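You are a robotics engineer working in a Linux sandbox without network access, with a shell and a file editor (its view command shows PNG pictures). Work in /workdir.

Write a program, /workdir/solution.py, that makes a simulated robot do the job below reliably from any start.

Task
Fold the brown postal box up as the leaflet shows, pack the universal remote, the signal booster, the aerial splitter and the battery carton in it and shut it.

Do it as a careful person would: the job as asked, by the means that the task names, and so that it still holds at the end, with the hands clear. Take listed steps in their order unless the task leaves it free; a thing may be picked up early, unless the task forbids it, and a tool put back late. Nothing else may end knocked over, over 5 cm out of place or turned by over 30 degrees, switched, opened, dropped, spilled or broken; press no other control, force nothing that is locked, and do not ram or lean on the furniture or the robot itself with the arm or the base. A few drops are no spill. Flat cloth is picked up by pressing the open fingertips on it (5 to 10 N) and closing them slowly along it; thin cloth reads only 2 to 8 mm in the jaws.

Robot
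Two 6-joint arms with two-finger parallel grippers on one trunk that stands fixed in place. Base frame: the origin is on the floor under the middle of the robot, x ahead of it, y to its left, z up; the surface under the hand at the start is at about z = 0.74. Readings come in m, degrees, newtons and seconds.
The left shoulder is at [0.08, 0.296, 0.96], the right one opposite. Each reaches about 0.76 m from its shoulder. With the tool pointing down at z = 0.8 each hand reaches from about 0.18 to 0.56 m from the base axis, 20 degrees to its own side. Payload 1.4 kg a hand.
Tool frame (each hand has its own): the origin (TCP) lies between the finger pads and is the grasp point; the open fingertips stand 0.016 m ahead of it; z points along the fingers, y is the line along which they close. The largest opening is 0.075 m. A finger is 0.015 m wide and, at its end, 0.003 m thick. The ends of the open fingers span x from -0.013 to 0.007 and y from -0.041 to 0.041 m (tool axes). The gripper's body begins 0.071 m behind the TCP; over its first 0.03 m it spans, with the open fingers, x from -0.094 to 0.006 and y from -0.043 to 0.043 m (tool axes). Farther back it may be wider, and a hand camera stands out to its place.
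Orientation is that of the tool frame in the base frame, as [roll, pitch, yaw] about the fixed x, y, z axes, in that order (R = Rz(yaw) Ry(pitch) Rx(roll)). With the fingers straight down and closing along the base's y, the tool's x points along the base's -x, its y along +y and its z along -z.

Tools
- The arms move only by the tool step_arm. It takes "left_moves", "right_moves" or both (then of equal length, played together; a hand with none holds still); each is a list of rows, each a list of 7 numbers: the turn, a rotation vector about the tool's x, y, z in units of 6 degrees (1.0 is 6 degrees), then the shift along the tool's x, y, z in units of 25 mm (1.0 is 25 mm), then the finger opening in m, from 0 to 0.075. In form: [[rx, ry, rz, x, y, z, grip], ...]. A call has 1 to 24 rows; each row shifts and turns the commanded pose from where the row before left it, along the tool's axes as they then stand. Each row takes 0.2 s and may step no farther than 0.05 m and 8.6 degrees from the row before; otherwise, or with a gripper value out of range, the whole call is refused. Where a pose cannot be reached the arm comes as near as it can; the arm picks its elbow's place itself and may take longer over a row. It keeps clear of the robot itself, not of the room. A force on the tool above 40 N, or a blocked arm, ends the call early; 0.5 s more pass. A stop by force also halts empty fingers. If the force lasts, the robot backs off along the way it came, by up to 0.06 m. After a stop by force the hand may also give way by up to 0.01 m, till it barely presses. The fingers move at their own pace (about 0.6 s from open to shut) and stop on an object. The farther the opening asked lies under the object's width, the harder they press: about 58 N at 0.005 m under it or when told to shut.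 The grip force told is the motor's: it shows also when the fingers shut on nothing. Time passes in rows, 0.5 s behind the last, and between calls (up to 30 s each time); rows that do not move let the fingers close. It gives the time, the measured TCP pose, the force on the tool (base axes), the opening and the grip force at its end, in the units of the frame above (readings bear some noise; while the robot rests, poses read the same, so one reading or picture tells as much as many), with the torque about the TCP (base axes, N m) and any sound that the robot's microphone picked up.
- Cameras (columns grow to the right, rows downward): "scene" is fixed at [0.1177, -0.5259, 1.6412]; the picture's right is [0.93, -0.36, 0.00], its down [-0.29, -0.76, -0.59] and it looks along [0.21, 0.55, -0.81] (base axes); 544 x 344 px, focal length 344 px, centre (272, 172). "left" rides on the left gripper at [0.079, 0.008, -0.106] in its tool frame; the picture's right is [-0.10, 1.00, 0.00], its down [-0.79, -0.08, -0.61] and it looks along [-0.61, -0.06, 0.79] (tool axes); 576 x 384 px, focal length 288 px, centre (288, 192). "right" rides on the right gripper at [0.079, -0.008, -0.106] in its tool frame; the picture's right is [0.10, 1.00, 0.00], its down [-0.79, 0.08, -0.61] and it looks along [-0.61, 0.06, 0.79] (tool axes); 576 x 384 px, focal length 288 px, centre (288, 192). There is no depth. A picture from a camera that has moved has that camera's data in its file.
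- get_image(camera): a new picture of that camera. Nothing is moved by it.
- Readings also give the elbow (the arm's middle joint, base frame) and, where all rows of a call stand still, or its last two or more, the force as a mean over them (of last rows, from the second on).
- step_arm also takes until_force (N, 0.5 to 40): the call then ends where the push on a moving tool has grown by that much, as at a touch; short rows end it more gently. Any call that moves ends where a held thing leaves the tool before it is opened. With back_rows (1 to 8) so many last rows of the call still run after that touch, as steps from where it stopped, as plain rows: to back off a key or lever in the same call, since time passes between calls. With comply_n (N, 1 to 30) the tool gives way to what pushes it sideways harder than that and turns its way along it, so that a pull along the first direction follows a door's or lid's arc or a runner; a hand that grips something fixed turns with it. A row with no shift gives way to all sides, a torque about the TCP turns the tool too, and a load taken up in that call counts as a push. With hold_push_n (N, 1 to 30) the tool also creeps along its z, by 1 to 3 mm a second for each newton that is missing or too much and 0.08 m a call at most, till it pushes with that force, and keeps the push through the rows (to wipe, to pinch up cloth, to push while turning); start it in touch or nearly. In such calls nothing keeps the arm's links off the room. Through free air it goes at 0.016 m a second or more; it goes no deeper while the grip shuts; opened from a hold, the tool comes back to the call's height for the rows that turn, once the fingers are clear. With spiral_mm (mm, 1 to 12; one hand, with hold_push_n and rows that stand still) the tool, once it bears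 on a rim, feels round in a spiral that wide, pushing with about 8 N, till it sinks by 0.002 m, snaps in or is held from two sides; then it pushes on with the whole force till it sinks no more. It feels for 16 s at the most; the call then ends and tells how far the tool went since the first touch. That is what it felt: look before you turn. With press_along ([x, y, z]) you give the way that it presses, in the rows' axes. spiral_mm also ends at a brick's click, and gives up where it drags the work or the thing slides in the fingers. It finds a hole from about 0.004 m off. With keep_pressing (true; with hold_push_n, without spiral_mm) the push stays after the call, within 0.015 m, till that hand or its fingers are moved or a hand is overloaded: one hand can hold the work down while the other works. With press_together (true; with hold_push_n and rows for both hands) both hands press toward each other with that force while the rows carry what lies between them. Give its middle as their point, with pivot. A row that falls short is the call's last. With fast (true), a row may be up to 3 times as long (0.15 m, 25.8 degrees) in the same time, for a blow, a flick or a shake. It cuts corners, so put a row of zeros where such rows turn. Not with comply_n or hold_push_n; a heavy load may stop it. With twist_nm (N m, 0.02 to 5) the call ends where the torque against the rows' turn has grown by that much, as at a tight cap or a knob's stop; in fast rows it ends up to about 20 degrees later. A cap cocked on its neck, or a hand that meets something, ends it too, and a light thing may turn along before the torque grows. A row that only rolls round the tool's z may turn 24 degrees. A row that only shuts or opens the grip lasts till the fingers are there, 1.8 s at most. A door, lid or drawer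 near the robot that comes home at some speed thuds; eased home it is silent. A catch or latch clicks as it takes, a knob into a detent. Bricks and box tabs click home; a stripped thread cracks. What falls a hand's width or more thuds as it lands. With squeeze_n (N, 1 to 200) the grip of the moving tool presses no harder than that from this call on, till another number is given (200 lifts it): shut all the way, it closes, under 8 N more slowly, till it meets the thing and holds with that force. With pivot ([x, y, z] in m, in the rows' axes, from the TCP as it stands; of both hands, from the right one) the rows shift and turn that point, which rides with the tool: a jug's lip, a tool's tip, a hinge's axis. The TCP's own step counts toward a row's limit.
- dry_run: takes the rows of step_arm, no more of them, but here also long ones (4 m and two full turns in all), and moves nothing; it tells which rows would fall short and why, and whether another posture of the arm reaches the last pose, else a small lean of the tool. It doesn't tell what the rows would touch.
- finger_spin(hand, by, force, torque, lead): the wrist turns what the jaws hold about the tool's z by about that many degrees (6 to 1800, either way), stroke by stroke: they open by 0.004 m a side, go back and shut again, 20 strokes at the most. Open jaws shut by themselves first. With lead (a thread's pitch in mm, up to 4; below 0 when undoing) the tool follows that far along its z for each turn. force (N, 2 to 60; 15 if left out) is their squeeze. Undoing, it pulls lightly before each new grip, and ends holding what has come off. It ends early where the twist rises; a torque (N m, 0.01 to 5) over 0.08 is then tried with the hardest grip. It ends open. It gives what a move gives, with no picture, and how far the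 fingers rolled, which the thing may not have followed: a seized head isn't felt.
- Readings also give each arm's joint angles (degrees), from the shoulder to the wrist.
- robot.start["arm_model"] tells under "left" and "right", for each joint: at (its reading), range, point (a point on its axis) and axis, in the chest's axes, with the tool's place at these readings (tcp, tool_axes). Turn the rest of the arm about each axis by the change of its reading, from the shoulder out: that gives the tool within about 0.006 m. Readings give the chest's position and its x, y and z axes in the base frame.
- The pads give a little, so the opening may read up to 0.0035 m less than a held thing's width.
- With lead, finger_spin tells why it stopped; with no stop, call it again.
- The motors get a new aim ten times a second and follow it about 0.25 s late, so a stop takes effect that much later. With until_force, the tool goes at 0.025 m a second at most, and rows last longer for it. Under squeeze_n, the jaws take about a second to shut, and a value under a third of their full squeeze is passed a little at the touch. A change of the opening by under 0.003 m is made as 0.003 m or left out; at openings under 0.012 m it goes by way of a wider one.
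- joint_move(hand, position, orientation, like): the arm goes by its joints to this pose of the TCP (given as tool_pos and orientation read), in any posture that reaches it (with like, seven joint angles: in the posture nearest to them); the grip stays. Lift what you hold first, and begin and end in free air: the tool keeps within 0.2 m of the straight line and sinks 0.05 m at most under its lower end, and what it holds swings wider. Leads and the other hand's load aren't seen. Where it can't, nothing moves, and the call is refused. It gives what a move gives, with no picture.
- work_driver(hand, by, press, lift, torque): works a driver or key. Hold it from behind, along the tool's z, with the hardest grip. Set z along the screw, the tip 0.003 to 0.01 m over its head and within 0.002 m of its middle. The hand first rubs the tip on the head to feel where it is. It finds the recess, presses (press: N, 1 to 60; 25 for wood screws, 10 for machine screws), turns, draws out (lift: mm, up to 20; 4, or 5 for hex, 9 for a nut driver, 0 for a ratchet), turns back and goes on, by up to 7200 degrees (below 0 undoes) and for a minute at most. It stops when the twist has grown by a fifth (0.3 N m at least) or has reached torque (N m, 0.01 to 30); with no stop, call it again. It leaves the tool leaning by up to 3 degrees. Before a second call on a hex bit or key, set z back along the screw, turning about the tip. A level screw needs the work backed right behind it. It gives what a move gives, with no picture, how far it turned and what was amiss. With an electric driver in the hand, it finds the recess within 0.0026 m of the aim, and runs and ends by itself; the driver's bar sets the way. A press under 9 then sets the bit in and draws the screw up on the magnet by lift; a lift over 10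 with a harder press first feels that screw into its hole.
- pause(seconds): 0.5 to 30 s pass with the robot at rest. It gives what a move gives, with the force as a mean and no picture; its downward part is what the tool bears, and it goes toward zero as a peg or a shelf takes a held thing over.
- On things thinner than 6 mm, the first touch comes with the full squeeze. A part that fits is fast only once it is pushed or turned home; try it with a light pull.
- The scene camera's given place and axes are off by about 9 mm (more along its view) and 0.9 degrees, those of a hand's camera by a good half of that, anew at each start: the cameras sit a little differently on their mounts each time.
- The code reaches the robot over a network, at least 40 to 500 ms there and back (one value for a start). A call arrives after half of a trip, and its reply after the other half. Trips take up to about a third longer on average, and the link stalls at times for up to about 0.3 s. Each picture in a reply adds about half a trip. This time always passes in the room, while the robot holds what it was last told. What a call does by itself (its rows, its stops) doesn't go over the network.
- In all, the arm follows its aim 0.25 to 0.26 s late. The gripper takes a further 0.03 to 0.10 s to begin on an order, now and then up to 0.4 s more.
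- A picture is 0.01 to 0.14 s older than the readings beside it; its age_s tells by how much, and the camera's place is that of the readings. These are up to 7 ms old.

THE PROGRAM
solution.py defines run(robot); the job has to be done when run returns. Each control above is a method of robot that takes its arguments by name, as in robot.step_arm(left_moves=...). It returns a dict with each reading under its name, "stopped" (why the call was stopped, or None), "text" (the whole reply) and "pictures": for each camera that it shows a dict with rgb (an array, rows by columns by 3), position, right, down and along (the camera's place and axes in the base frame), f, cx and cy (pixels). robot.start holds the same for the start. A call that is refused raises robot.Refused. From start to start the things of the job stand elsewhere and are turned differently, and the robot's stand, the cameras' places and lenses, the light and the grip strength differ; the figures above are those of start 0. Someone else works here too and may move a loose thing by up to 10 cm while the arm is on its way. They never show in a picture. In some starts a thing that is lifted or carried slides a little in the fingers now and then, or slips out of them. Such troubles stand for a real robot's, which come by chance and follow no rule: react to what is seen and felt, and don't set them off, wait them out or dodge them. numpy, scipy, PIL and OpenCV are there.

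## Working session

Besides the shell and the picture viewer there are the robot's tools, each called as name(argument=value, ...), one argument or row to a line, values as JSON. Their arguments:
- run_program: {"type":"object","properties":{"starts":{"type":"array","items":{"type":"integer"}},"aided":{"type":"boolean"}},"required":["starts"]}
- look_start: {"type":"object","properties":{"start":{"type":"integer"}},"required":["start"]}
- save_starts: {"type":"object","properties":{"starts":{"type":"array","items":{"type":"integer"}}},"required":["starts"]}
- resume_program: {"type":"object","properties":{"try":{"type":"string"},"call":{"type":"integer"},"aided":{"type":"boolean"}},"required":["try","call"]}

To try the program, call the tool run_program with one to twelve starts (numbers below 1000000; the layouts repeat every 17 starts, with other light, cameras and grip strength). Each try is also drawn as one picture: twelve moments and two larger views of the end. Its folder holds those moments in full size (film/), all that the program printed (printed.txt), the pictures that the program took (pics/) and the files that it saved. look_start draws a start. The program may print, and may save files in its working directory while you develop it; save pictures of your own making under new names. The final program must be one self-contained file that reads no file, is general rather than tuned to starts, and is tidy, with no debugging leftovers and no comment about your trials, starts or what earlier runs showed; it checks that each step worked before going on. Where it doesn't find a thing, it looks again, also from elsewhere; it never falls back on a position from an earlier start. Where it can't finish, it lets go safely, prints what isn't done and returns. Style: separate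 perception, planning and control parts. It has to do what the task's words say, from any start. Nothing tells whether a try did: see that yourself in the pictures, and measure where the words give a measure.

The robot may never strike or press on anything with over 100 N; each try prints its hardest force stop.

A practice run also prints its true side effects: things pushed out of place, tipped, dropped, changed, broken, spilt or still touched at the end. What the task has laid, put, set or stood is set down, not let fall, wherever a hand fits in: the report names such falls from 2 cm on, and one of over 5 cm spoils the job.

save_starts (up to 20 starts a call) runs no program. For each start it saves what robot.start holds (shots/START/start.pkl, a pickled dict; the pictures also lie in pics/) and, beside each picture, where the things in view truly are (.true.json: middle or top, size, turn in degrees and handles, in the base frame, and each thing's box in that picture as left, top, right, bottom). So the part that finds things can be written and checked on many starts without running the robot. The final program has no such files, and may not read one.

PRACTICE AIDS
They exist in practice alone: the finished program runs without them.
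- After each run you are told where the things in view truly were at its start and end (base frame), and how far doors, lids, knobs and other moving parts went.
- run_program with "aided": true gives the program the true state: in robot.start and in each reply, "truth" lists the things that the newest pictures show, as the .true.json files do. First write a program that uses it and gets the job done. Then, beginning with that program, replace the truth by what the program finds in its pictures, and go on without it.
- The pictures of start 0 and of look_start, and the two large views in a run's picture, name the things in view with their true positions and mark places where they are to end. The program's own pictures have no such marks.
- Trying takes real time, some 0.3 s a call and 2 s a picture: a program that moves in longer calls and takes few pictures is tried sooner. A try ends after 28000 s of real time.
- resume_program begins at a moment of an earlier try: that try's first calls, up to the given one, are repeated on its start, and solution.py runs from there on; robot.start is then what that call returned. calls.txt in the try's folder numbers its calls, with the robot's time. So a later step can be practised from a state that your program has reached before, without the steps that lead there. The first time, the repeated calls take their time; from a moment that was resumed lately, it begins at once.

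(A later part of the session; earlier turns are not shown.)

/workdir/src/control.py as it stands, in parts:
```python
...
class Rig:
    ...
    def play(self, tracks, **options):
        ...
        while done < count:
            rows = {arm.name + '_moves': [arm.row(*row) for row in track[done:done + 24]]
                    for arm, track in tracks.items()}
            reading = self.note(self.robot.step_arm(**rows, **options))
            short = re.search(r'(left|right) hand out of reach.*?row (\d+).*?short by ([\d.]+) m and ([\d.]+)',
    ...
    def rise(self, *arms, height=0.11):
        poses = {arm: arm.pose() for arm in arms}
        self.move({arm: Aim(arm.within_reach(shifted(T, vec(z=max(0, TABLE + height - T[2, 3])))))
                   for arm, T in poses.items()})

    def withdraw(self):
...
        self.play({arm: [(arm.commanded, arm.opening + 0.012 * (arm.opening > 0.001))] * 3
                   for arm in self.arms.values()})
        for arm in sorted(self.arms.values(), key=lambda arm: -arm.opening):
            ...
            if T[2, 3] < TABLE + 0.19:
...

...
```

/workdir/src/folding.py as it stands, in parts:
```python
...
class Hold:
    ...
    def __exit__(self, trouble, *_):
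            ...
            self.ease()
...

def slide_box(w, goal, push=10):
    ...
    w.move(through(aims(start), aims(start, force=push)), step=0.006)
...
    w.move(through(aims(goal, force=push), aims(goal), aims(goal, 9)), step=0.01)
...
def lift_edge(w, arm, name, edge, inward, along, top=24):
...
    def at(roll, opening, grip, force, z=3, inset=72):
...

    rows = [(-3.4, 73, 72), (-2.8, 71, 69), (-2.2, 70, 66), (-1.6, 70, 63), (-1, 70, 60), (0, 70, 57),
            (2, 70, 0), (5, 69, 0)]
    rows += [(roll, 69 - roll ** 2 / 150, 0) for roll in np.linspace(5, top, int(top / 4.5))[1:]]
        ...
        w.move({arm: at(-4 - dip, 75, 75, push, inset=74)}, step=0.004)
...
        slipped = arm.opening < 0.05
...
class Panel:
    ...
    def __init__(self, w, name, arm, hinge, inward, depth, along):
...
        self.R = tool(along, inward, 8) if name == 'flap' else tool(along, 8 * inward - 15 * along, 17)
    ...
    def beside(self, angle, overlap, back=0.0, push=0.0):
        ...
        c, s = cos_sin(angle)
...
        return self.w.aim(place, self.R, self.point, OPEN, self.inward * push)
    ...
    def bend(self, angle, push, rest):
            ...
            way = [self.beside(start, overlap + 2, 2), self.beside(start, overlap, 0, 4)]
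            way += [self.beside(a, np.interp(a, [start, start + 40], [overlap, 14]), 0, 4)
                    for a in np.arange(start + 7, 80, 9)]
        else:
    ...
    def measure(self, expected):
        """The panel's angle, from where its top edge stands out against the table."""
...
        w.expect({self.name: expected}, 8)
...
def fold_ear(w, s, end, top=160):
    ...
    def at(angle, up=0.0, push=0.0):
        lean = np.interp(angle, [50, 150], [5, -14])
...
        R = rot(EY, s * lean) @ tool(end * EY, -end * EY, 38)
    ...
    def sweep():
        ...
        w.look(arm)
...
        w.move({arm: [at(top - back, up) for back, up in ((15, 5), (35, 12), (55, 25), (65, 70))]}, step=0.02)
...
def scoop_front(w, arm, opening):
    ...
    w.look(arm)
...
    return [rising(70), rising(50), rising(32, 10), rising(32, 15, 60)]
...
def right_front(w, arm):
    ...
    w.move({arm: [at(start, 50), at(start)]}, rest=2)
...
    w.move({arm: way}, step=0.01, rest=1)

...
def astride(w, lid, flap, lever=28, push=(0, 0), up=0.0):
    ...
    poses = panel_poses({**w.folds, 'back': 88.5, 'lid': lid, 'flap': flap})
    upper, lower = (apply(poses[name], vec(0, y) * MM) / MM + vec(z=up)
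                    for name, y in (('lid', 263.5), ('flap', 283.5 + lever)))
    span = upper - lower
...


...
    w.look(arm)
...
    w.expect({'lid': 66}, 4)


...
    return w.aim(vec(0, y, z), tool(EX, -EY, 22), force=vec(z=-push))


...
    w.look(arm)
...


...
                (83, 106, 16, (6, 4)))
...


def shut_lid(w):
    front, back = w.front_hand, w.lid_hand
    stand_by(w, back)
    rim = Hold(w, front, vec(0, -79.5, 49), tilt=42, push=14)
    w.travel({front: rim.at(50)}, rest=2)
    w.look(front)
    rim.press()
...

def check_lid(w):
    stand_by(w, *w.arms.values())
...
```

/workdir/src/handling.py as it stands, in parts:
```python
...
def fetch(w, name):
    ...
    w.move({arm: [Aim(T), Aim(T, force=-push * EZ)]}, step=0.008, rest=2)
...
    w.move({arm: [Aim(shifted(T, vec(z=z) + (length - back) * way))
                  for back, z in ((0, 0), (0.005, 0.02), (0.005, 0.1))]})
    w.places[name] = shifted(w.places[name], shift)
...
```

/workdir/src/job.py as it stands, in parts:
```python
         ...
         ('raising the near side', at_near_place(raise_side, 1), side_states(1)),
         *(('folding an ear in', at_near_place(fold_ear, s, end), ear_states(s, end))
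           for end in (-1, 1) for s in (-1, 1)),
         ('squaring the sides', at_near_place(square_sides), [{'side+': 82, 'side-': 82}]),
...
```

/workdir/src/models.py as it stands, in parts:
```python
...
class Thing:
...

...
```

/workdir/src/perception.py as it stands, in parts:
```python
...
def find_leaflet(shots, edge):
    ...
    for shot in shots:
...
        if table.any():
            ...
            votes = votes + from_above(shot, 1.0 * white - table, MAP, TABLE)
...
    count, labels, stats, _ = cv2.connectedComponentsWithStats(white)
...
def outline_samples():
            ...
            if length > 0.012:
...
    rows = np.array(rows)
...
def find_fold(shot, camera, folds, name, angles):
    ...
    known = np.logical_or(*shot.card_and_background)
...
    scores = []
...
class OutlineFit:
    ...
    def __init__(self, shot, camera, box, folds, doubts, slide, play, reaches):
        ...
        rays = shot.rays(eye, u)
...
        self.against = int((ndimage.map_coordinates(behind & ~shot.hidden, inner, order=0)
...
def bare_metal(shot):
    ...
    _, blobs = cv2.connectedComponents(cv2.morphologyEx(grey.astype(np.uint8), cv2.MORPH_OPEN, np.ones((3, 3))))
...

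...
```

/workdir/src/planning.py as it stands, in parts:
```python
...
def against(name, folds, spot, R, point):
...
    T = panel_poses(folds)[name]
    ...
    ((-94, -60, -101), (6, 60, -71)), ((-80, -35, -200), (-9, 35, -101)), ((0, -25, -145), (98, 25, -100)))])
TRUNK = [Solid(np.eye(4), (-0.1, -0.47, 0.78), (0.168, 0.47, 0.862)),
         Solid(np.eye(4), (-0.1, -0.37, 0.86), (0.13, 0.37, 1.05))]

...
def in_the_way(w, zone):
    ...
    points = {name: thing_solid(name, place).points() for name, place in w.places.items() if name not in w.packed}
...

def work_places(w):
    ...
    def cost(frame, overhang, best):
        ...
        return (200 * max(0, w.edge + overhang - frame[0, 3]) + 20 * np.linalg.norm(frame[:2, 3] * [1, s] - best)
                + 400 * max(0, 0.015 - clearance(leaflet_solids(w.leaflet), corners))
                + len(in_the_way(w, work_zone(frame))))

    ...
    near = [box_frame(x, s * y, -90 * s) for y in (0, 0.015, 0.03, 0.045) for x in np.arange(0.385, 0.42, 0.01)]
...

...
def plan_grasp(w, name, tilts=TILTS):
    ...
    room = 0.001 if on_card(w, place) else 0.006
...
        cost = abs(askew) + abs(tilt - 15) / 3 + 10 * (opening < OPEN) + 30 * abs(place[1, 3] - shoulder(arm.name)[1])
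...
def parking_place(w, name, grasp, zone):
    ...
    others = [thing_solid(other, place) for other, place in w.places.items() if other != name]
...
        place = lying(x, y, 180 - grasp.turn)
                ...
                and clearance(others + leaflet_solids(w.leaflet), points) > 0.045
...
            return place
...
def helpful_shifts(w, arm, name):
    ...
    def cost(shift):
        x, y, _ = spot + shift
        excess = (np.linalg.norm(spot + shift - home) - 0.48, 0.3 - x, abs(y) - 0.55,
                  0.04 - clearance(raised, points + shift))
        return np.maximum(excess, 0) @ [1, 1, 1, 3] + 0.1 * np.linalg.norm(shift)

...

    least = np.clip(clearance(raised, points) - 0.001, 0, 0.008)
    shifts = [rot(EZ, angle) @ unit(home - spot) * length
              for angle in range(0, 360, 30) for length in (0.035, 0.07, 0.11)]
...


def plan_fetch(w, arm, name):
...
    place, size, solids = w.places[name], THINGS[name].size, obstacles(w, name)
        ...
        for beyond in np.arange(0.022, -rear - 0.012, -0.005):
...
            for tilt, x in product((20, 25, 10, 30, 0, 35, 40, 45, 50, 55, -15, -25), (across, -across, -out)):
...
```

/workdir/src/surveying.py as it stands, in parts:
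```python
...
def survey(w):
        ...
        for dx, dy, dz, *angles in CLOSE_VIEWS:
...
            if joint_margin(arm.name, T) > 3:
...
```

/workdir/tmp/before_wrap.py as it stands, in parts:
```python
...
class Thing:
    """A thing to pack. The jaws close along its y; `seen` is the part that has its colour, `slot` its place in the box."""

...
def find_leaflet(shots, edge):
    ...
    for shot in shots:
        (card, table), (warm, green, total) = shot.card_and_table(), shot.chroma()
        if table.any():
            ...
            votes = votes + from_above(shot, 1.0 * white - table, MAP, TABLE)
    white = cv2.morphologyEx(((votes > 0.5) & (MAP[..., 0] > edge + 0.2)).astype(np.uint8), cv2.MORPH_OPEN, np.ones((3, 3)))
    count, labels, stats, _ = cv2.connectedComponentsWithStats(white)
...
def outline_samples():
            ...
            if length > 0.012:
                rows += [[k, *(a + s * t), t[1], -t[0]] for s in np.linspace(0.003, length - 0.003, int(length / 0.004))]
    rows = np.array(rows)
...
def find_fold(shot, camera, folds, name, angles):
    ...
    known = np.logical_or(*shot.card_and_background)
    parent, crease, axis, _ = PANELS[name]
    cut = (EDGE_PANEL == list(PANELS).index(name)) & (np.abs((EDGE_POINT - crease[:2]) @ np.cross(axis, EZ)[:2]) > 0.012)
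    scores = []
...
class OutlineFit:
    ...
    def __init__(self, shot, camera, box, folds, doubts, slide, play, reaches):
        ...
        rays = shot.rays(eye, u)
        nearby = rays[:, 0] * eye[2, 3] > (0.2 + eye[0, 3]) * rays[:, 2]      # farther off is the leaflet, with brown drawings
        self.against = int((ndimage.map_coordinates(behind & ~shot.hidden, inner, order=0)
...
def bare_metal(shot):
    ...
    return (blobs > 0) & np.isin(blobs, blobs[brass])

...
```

```bash
cd /workdir && cp solution.py tmp/before_wrap.py && cat > tmp/wrap_lines.py <<'E'
import sys; sys.path.insert(0,'/workdir/tmp')
from ed import edit
edit('src/control.py',
 ("""            rows = {arm.name + '_moves': [arm.row(*row) for row in track[done:done + 24]] for arm, track in tracks.items()}
""","""            rows = {arm.name + '_moves': [arm.row(*row) for row in track[done:done + 24]]
                    for arm, track in tracks.items()}
"""),
 ("""short by ([\\d.]+) m and ([\\d.]+)', reading['text'])""","""short by ([\\d.]+) m and ([\\d.]+)',
                              reading['text'])"""),
 ("""TABLE + height - T[2, 3]))))) for arm, T in poses.items()})""","""TABLE + height - T[2, 3])))))
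                   for arm, T in poses.items()})"""),
 ('"""Loosens the jaws and draws each hand back along its fingers; one that is shut holds the work down till last."""',
  '"""Loosens the jaws and draws each hand back along its fingers; a shut one holds the work down till last."""'),
 ("""(arm.opening > 0.001))] * 3 for arm in self.arms.values()})""","""(arm.opening > 0.001))] * 3
                   for arm in self.arms.values()})"""),
 ("""                self.move({arm: [Aim(T), Aim(arm.within_reach(T @ pose(vec(z=-0.06), np.eye(3))))]}, step=0.012, squeeze_n=200)""",
  """                back = arm.within_reach(T @ pose(vec(z=-0.06), np.eye(3)))
                self.move({arm: [Aim(T), Aim(back)]}, step=0.012, squeeze_n=200)"""))
edit('src/folding.py',
 ("""            self.w.move({self.arm: [self.at(70), Aim(shifted(self.at(100).T, -0.04 * self.at(0).T[:3, 2] * [1, 1, 0]))]})""",
  """            back = -0.04 * self.at(0).T[:3, 2] * [1, 1, 0]
            self.w.move({self.arm: [self.at(70), Aim(shifted(self.at(100).T, back))]})"""),
 ("""    w.move(through(*[aims(blend(start, goal, t), 0, push, blend(start, goal, t + 0.01)) for t in shares]), step=0.015, rest=2)""",
  """    way = [aims(blend(start, goal, t), 0, push, blend(start, goal, t + 0.01)) for t in shares]
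    w.move(through(*way), step=0.015, rest=2)"""),
 ('"""Gives a flat panel a first bend: one finger pins the card down while the other pinches its edge and rolls it up."""',
  '"""Gives a flat panel a first bend: one finger pins the card down, the other pinches its edge and rolls it up."""'),
 ("""    rows = [(-3.4, 73, 72), (-2.8, 71, 69), (-2.2, 70, 66), (-1.6, 70, 63), (-1, 70, 60), (0, 70, 57), (2, 70, 0), (5, 69, 0)]""",
  """    rows = [(-3.4, 73, 72), (-2.8, 71, 69), (-2.2, 70, 66), (-1.6, 70, 63), (-1, 70, 60), (0, 70, 57),
            (2, 70, 0), (5, 69, 0)]"""),
 ("""        w.move({arm: [at(roll - dip * (1 - roll / top), opening, grip, push) for roll, opening, grip in rows]}, squeeze_n=15)""",
  """        way = [at(roll - dip * (1 - roll / top), opening, grip, push) for roll, opening, grip in rows]
        w.move({arm: way}, squeeze_n=15)"""),
 ("""        self.w, self.name, self.arm, self.hinge, self.inward, self.depth, self.along = w, name, arm, hinge, inward, depth, along""",
  """        self.w, self.name, self.arm = w, name, arm
        self.hinge, self.inward, self.depth, self.along = hinge, inward, depth, along"""),
 ("""        place = self.hinge - self.inward * (self.depth * c + 1.5 * s + back) + vec(z=1.5 + max(self.depth * s - overlap, 0.5))""",
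  """        out, up = self.depth * c + 1.5 * s + back, 1.5 + max(self.depth * s - overlap, 0.5)
        place = self.hinge - self.inward * out + vec(z=up)"""),
 ("""[overlap, 14]), 0, 4) for a in np.arange(start + 7, 80, 9)]""","""[overlap, 14]), 0, 4)
                    for a in np.arange(start + 7, 80, 9)]"""),
 ("""        w = self.w
        w.travel({self.arm: w.aim(self.hinge + self.inward * 45 + self.along * 10 + vec(z=100), tool(self.along), grip=OPEN)}, rest=2)""",
  """        w, above = self.w, self.hinge + self.inward * 45 + self.along * 10 + vec(z=100)
        w.travel({self.arm: w.aim(above, tool(self.along), grip=OPEN)}, rest=2)"""),
 ("""        lean = np.interp(angle, [50, 150], [5, -14]) + np.interp(angle, [30, 70, 110, 150], [0, 1, 1, 0]) * (90 - w.folds[side])""",
  """        lean = np.interp(angle, [50, 150], [5, -14])
        lean += np.interp(angle, [30, 70, 110, 150], [0, 1, 1, 0]) * (90 - w.folds[side])"""),
 ("""        w.move({arm: [at(first)] + [at(a, push=np.interp(a, [-40, 0, 160], [0, 1.5, 3])) for a in angles]}, step=0.015, rest=3)""",
  """        way = [at(first)] + [at(a, push=np.interp(a, [-40, 0, 160], [0, 1.5, 3])) for a in angles]
        w.move({arm: way}, step=0.015, rest=3)"""),
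 ("""    w.move({arm: [rising(start, 33), rising(start, 13)] + [rising(a, push=2.5) for a in np.linspace(start + 10, 88, 9)]},
           step=0.015, rest=1)""",
  """    way = [rising(start, 33), rising(start, 13)] + [rising(a, push=2.5) for a in np.linspace(start + 10, 88, 9)]
    w.move({arm: way}, step=0.015, rest=1)"""),
 ("""    w.move({arm: [at(a, 0, 4) for a in np.linspace(start + 15, 90, 6)] + [at_front(w, -46, 66, 32, 47, (0, 2, -2))]}, step=0.01, rest=1)""",
  """    way = [at(a, 0, 4) for a in np.linspace(start + 15, 90, 6)] + [at_front(w, -46, 66, 32, 47, (0, 2, -2))]
    w.move({arm: way}, step=0.01, rest=1)"""),
 ("""    upper, lower = (apply(poses[name], vec(0, y) * MM) / MM + vec(z=up) for name, y in (('lid', 263.5), ('flap', 283.5 + lever)))""",
  """    upper, lower = (apply(poses[name], vec(0, y) * MM) / MM + vec(z=up)
                    for name, y in (('lid', 263.5), ('flap', 283.5 + lever)))"""),
 ("""    return w.aim(upper - span / 2, tool(EX, EY, heading(span[1:])), grip=np.linalg.norm(span) * MM, force=(0, push[0], -push[1]))""",
  """    R = tool(EX, EY, heading(span[1:]))
    return w.aim(upper - span / 2, R, grip=np.linalg.norm(span) * MM, force=(0, push[0], -push[1]))"""),
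 (("def shut_lid(w):","def check_lid(w):"),'''def steady_lid(w, arm):
    """Sets one finger on the lid, which the other hand holds half shut, and the other in front of the flap."""
    w.look(arm)
    way = [astride(w, 55, 60, 38, up=25)] + [astride(w, lid, 60, 33, (0, 1)) for lid in (56, 61, 66)]
    w.move({arm: way}, step=0.01, rest=2)
    w.expect({'lid': 66}, 4)


def behind_box(w, y, z, push=0.0):
    return w.aim(vec(0, y, z), tool(EX, -EY, 22), force=vec(z=-push))


def back_box(w, arm):
    """Stands a finger on the table behind the back wall, so that the box cannot slide away."""
    at, off_lid = partial(behind_box, w), shifted(arm.pose(), w.box[:3, :3] @ vec(0, 0.08, 0.02))
    w.move({arm: [Aim(off_lid), at(135, 70), at(116, 22)]}, rest=2)
    w.look(arm)
    w.move({arm: [at(95, 7), at(80, 5), at(80, 0), at(80, 0, 20)]}, step=0.008, rest=1)


def tuck_flap(w, arm):
    """Bends the flap in, lowers it behind the front wall, lets it go and presses the lid home."""
    at = partial(astride, w)
    bending = ((68, 0), (78, 1), (88, 2.5), (98, 4), (108, 5), (120, 6))
    lowering = ((70, 120, 28, (6, 1.5)), (74, 118, 27, (6, 1.5)), (78, 116, 25, (6, 2)), (80.5, 112, 21, (6, 3)),
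                (83, 106, 16, (6, 4)))
    releasing = ((83.5, 75, 18, (2, 4)), (84, 45, 26, (0, 4)), (85, 20, 36, (0, 4)))
    w.move({arm: [at(66, flap, 28, (push, 1)) for flap, push in bending]}, step=0.006, rest=3)
    for rows in (lowering, releasing):
        w.move({arm: [at(*row) for row in rows]}, step=0.008, rest=2)
    w.move({arm: [at(lid, 20, 38, (0, 4)) for lid in (88, 92)]}, step=0.006, rest=4)
    w.move({arm: [at(92, 20, 38, up=up) for up in (5, 30, 90)]}, step=0.015)


def shut_lid(w):
    front, back = w.front_hand, w.lid_hand
    stand_by(w, back)
    rim = Hold(w, front, vec(0, -79.5, 49), tilt=42, push=14)
    w.travel({front: rim.at(50)}, rest=2)
    w.look(front)
    rim.press()
    if w.folds['back'] + w.folds['lid'] < 16:
        swing_lid(w, back)
    sweep_lid(w, back)
    upright = tool(EX, EY, 25)
    w.move({front: [rim.at(3), w.aim(rim.spot + vec(0, -15, 12), rim.R), w.aim(vec(0, -125, 100), upright),
                    w.aim(vec(0, -110, 165), upright, grip=0.05)]}, step=0.025, rest=2)
    steady_lid(w, front)
    back_box(w, back)
    tuck_flap(w, front)
    w.move({back: [behind_box(w, y, z) for y, z in ((80, 0), (100, 12), (150, 110))]}, step=0.02)
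    check_lid(w)


'''))
edit('src/handling.py',
 ("""    w.move({arm: [Aim(shifted(T, d * way), force=push * (0.4 * way - EZ)) for d in np.linspace(0.01, length, 12)]}, rest=1)
    w.move({arm: [Aim(shifted(T, vec(z=z) + (length - back) * way)) for back, z in ((0, 0), (0.005, 0.02), (0.005, 0.1))]})""",
  """    drag = push * (0.4 * way - EZ)
    w.move({arm: [Aim(shifted(T, d * way), force=drag) for d in np.linspace(0.01, length, 12)]}, rest=1)
    w.move({arm: [Aim(shifted(T, vec(z=z) + (length - back) * way))
                  for back, z in ((0, 0), (0.005, 0.02), (0.005, 0.1))]})"""))
edit('src/job.py',("ear_states(s, end)) for end in (-1, 1) for s in (-1, 1)),","ear_states(s, end))\n           for end in (-1, 1) for s in (-1, 1)),"))
edit('src/models.py',('"""A thing to pack. The jaws close along its y; `seen` is the part that has its colour, `slot` its place in the box."""',
 '"""A thing to pack. The jaws close along its y; `seen` is the part with its colour, `slot` its place in the box."""'))
edit('src/perception.py',
 ("(card, table), (warm, green, total) = shot.card_and_table(), shot.chroma()","table, (warm, green, total) = shot.card_and_table()[1], shot.chroma()"),
 ("""    white = cv2.morphologyEx(((votes > 0.5) & (MAP[..., 0] > edge + 0.2)).astype(np.uint8), cv2.MORPH_OPEN, np.ones((3, 3)))""",
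  """    white = (votes > 0.5) & (MAP[..., 0] > edge + 0.2)
    white = cv2.morphologyEx(white.astype(np.uint8), cv2.MORPH_OPEN, np.ones((3, 3)))"""),
 ("""                rows += [[k, *(a + s * t), t[1], -t[0]] for s in np.linspace(0.003, length - 0.003, int(length / 0.004))]""",
  """                stations = np.linspace(0.003, length - 0.003, int(length / 0.004))
                rows += [[k, *(a + s * t), t[1], -t[0]] for s in stations]"""),
 ("""    parent, crease, axis, _ = PANELS[name]
    cut = (EDGE_PANEL == list(PANELS).index(name)) & (np.abs((EDGE_POINT - crease[:2]) @ np.cross(axis, EZ)[:2]) > 0.012)""",
  """    _, crease, axis, _ = PANELS[name]
    off_crease = np.abs((EDGE_POINT - crease[:2]) @ np.cross(axis, EZ)[:2]) > 0.012
    cut = (EDGE_PANEL == list(PANELS).index(name)) & off_crease"""),
 ("""        nearby = rays[:, 0] * eye[2, 3] > (0.2 + eye[0, 3]) * rays[:, 2]      # farther off is the leaflet, with brown drawings""",
  """        nearby = rays[:, 0] * eye[2, 3] > (0.2 + eye[0, 3]) * rays[:, 2]      # the leaflet beyond has brown drawings"""),
 ("""    brass = cv2.dilate(((g > 0.6 * r) & (r > g) & (g > 2.0 * b) & (r > 0.3 * shot.level)).astype(np.uint8), np.ones((9, 9))) > 0
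    return (blobs > 0) & np.isin(blobs, blobs[brass])""",
  """    brass = (g > 0.6 * r) & (r > g) & (g > 2.0 * b) & (r > 0.3 * shot.level)
    return (blobs > 0) & np.isin(blobs, blobs[cv2.dilate(brass.astype(np.uint8), np.ones((9, 9))) > 0])"""))
edit('src/planning.py',
 ('''"""Where a finger's end is when the finger touches a panel's outer face near a spot, and the face's inward normal."""''',
  '''"""Where a finger's end is when it touches a panel's outer face near a spot, and that face's inward normal."""'''),
 ("(0.168, 0.47, 0.862)), Solid(","(0.168, 0.47, 0.862)),\n         Solid("),
 ("""    return [name for name in points
            if clearance(zone, points[name]) < np.clip(clearance(card_solids(w.box, w.folds), points[name]), 0.004, 0.016)]""",
  """    card = card_solids(w.box, w.folds)
    return [name for name, own in points.items() if clearance(zone, own) < np.clip(clearance(card, own), 0.004, 0.016)]"""),
 ("""corners)) + len(in_the_way(w, work_zone(frame))))""","""corners))
                + len(in_the_way(w, work_zone(frame))))"""),
 ("""    return min(far, key=lambda frame: cost(frame, 0.05, (0.34, 0.06))), min(near, key=lambda frame: cost(frame, 0.1, (0.395, 0.025)))""",
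  """    return (min(far, key=lambda frame: cost(frame, 0.05, (0.34, 0.06))),
            min(near, key=lambda frame: cost(frame, 0.1, (0.395, 0.025))))"""),
 ("""    for arm, turn, askew, tilt, opening in product(w.arms.values(), (0, 180), (0, -10, 10, -20, 20), tilts, (OPEN, width + 0.014)):""",
  """    options = product(w.arms.values(), (0, 180), (0, -10, 10, -20, 20), tilts, (OPEN, width + 0.014))
    for arm, turn, askew, tilt, opening in options:"""),
 ("""    spots = sorted(product(np.arange(0.31, 0.55, 0.02), s * np.arange(0.24, 0.63, 0.02)), key=lambda p: np.linalg.norm(p - here))
    for x, y in spots:""",
  """    spots = product(np.arange(0.31, 0.55, 0.02), s * np.arange(0.24, 0.63, 0.02))
    for x, y in sorted(spots, key=lambda spot: np.linalg.norm(spot - here)):"""),
 ("""                and all(joint_margin(grasp.arm.name, T) > 12 and clearance(TRUNK, hand_points(T, 0)) > 0.006 for T in poses)):""",
  """                and all(joint_margin(grasp.arm.name, T) > 12 for T in poses)
                and all(clearance(TRUNK, hand_points(T, 0)) > 0.006 for T in poses)):"""),
 ("""abs(y) - 0.55, 0.04 - clearance(raised, points + shift))""","""abs(y) - 0.55,
                  0.04 - clearance(raised, points + shift))"""),
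 (("    least = np.clip(clearance(raised, points) - 0.001","def plan_fetch"),'''    def free(shift):
        return all(clearance(raised, points + share * shift) > least for share in (0.3, 0.5, 0.75, 1))

    least = np.clip(clearance(raised, points) - 0.001, 0, 0.008)
    shifts = [rot(EZ, angle) @ unit(home - spot) * length
              for angle in range(0, 360, 30) for length in (0.035, 0.07, 0.11)]
    return sorted((shift for shift in shifts if cost(shift) < cost(vec()) and free(shift)), key=cost)


'''),
 ('''"""A shut finger's pose behind a thing or on it, the shift that it gives the thing and its downward push; or None."""''',
  '''"""A shut finger's pose behind or on a thing, the shift that it gives it and its downward push; or None."""'''),
 ("""            height, push = np.interp(beyond, [0.004, 0.022], [size[2], 0.006]), np.interp(beyond, [0.004, 0.022], [7, 2])""",
  """            height, push = (np.interp(beyond, [0.004, 0.022], ends) for ends in ([size[2], 0.006], [7, 2]))"""))
edit('src/surveying.py',
 ("""            T = view(arm, np.clip(x + dx, 0.28, 0.345), np.clip(y * SIDE[arm.name] + dy, -0.03, 0.3), TABLE + dz, *angles)""",
  """            ahead, aside = np.clip(x + dx, 0.28, 0.345), np.clip(y * SIDE[arm.name] + dy, -0.03, 0.3)
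            T = view(arm, ahead, aside, TABLE + dz, *angles)"""))
E
python tmp/wrap_lines.py && awk 'length>120 {print FILENAME":"FNR": "$0}' src/*.py; python build.py && python -c "import solution; print('import ok')" && wc -l solution.py
```

```text
import ok
2182 solution.py
```

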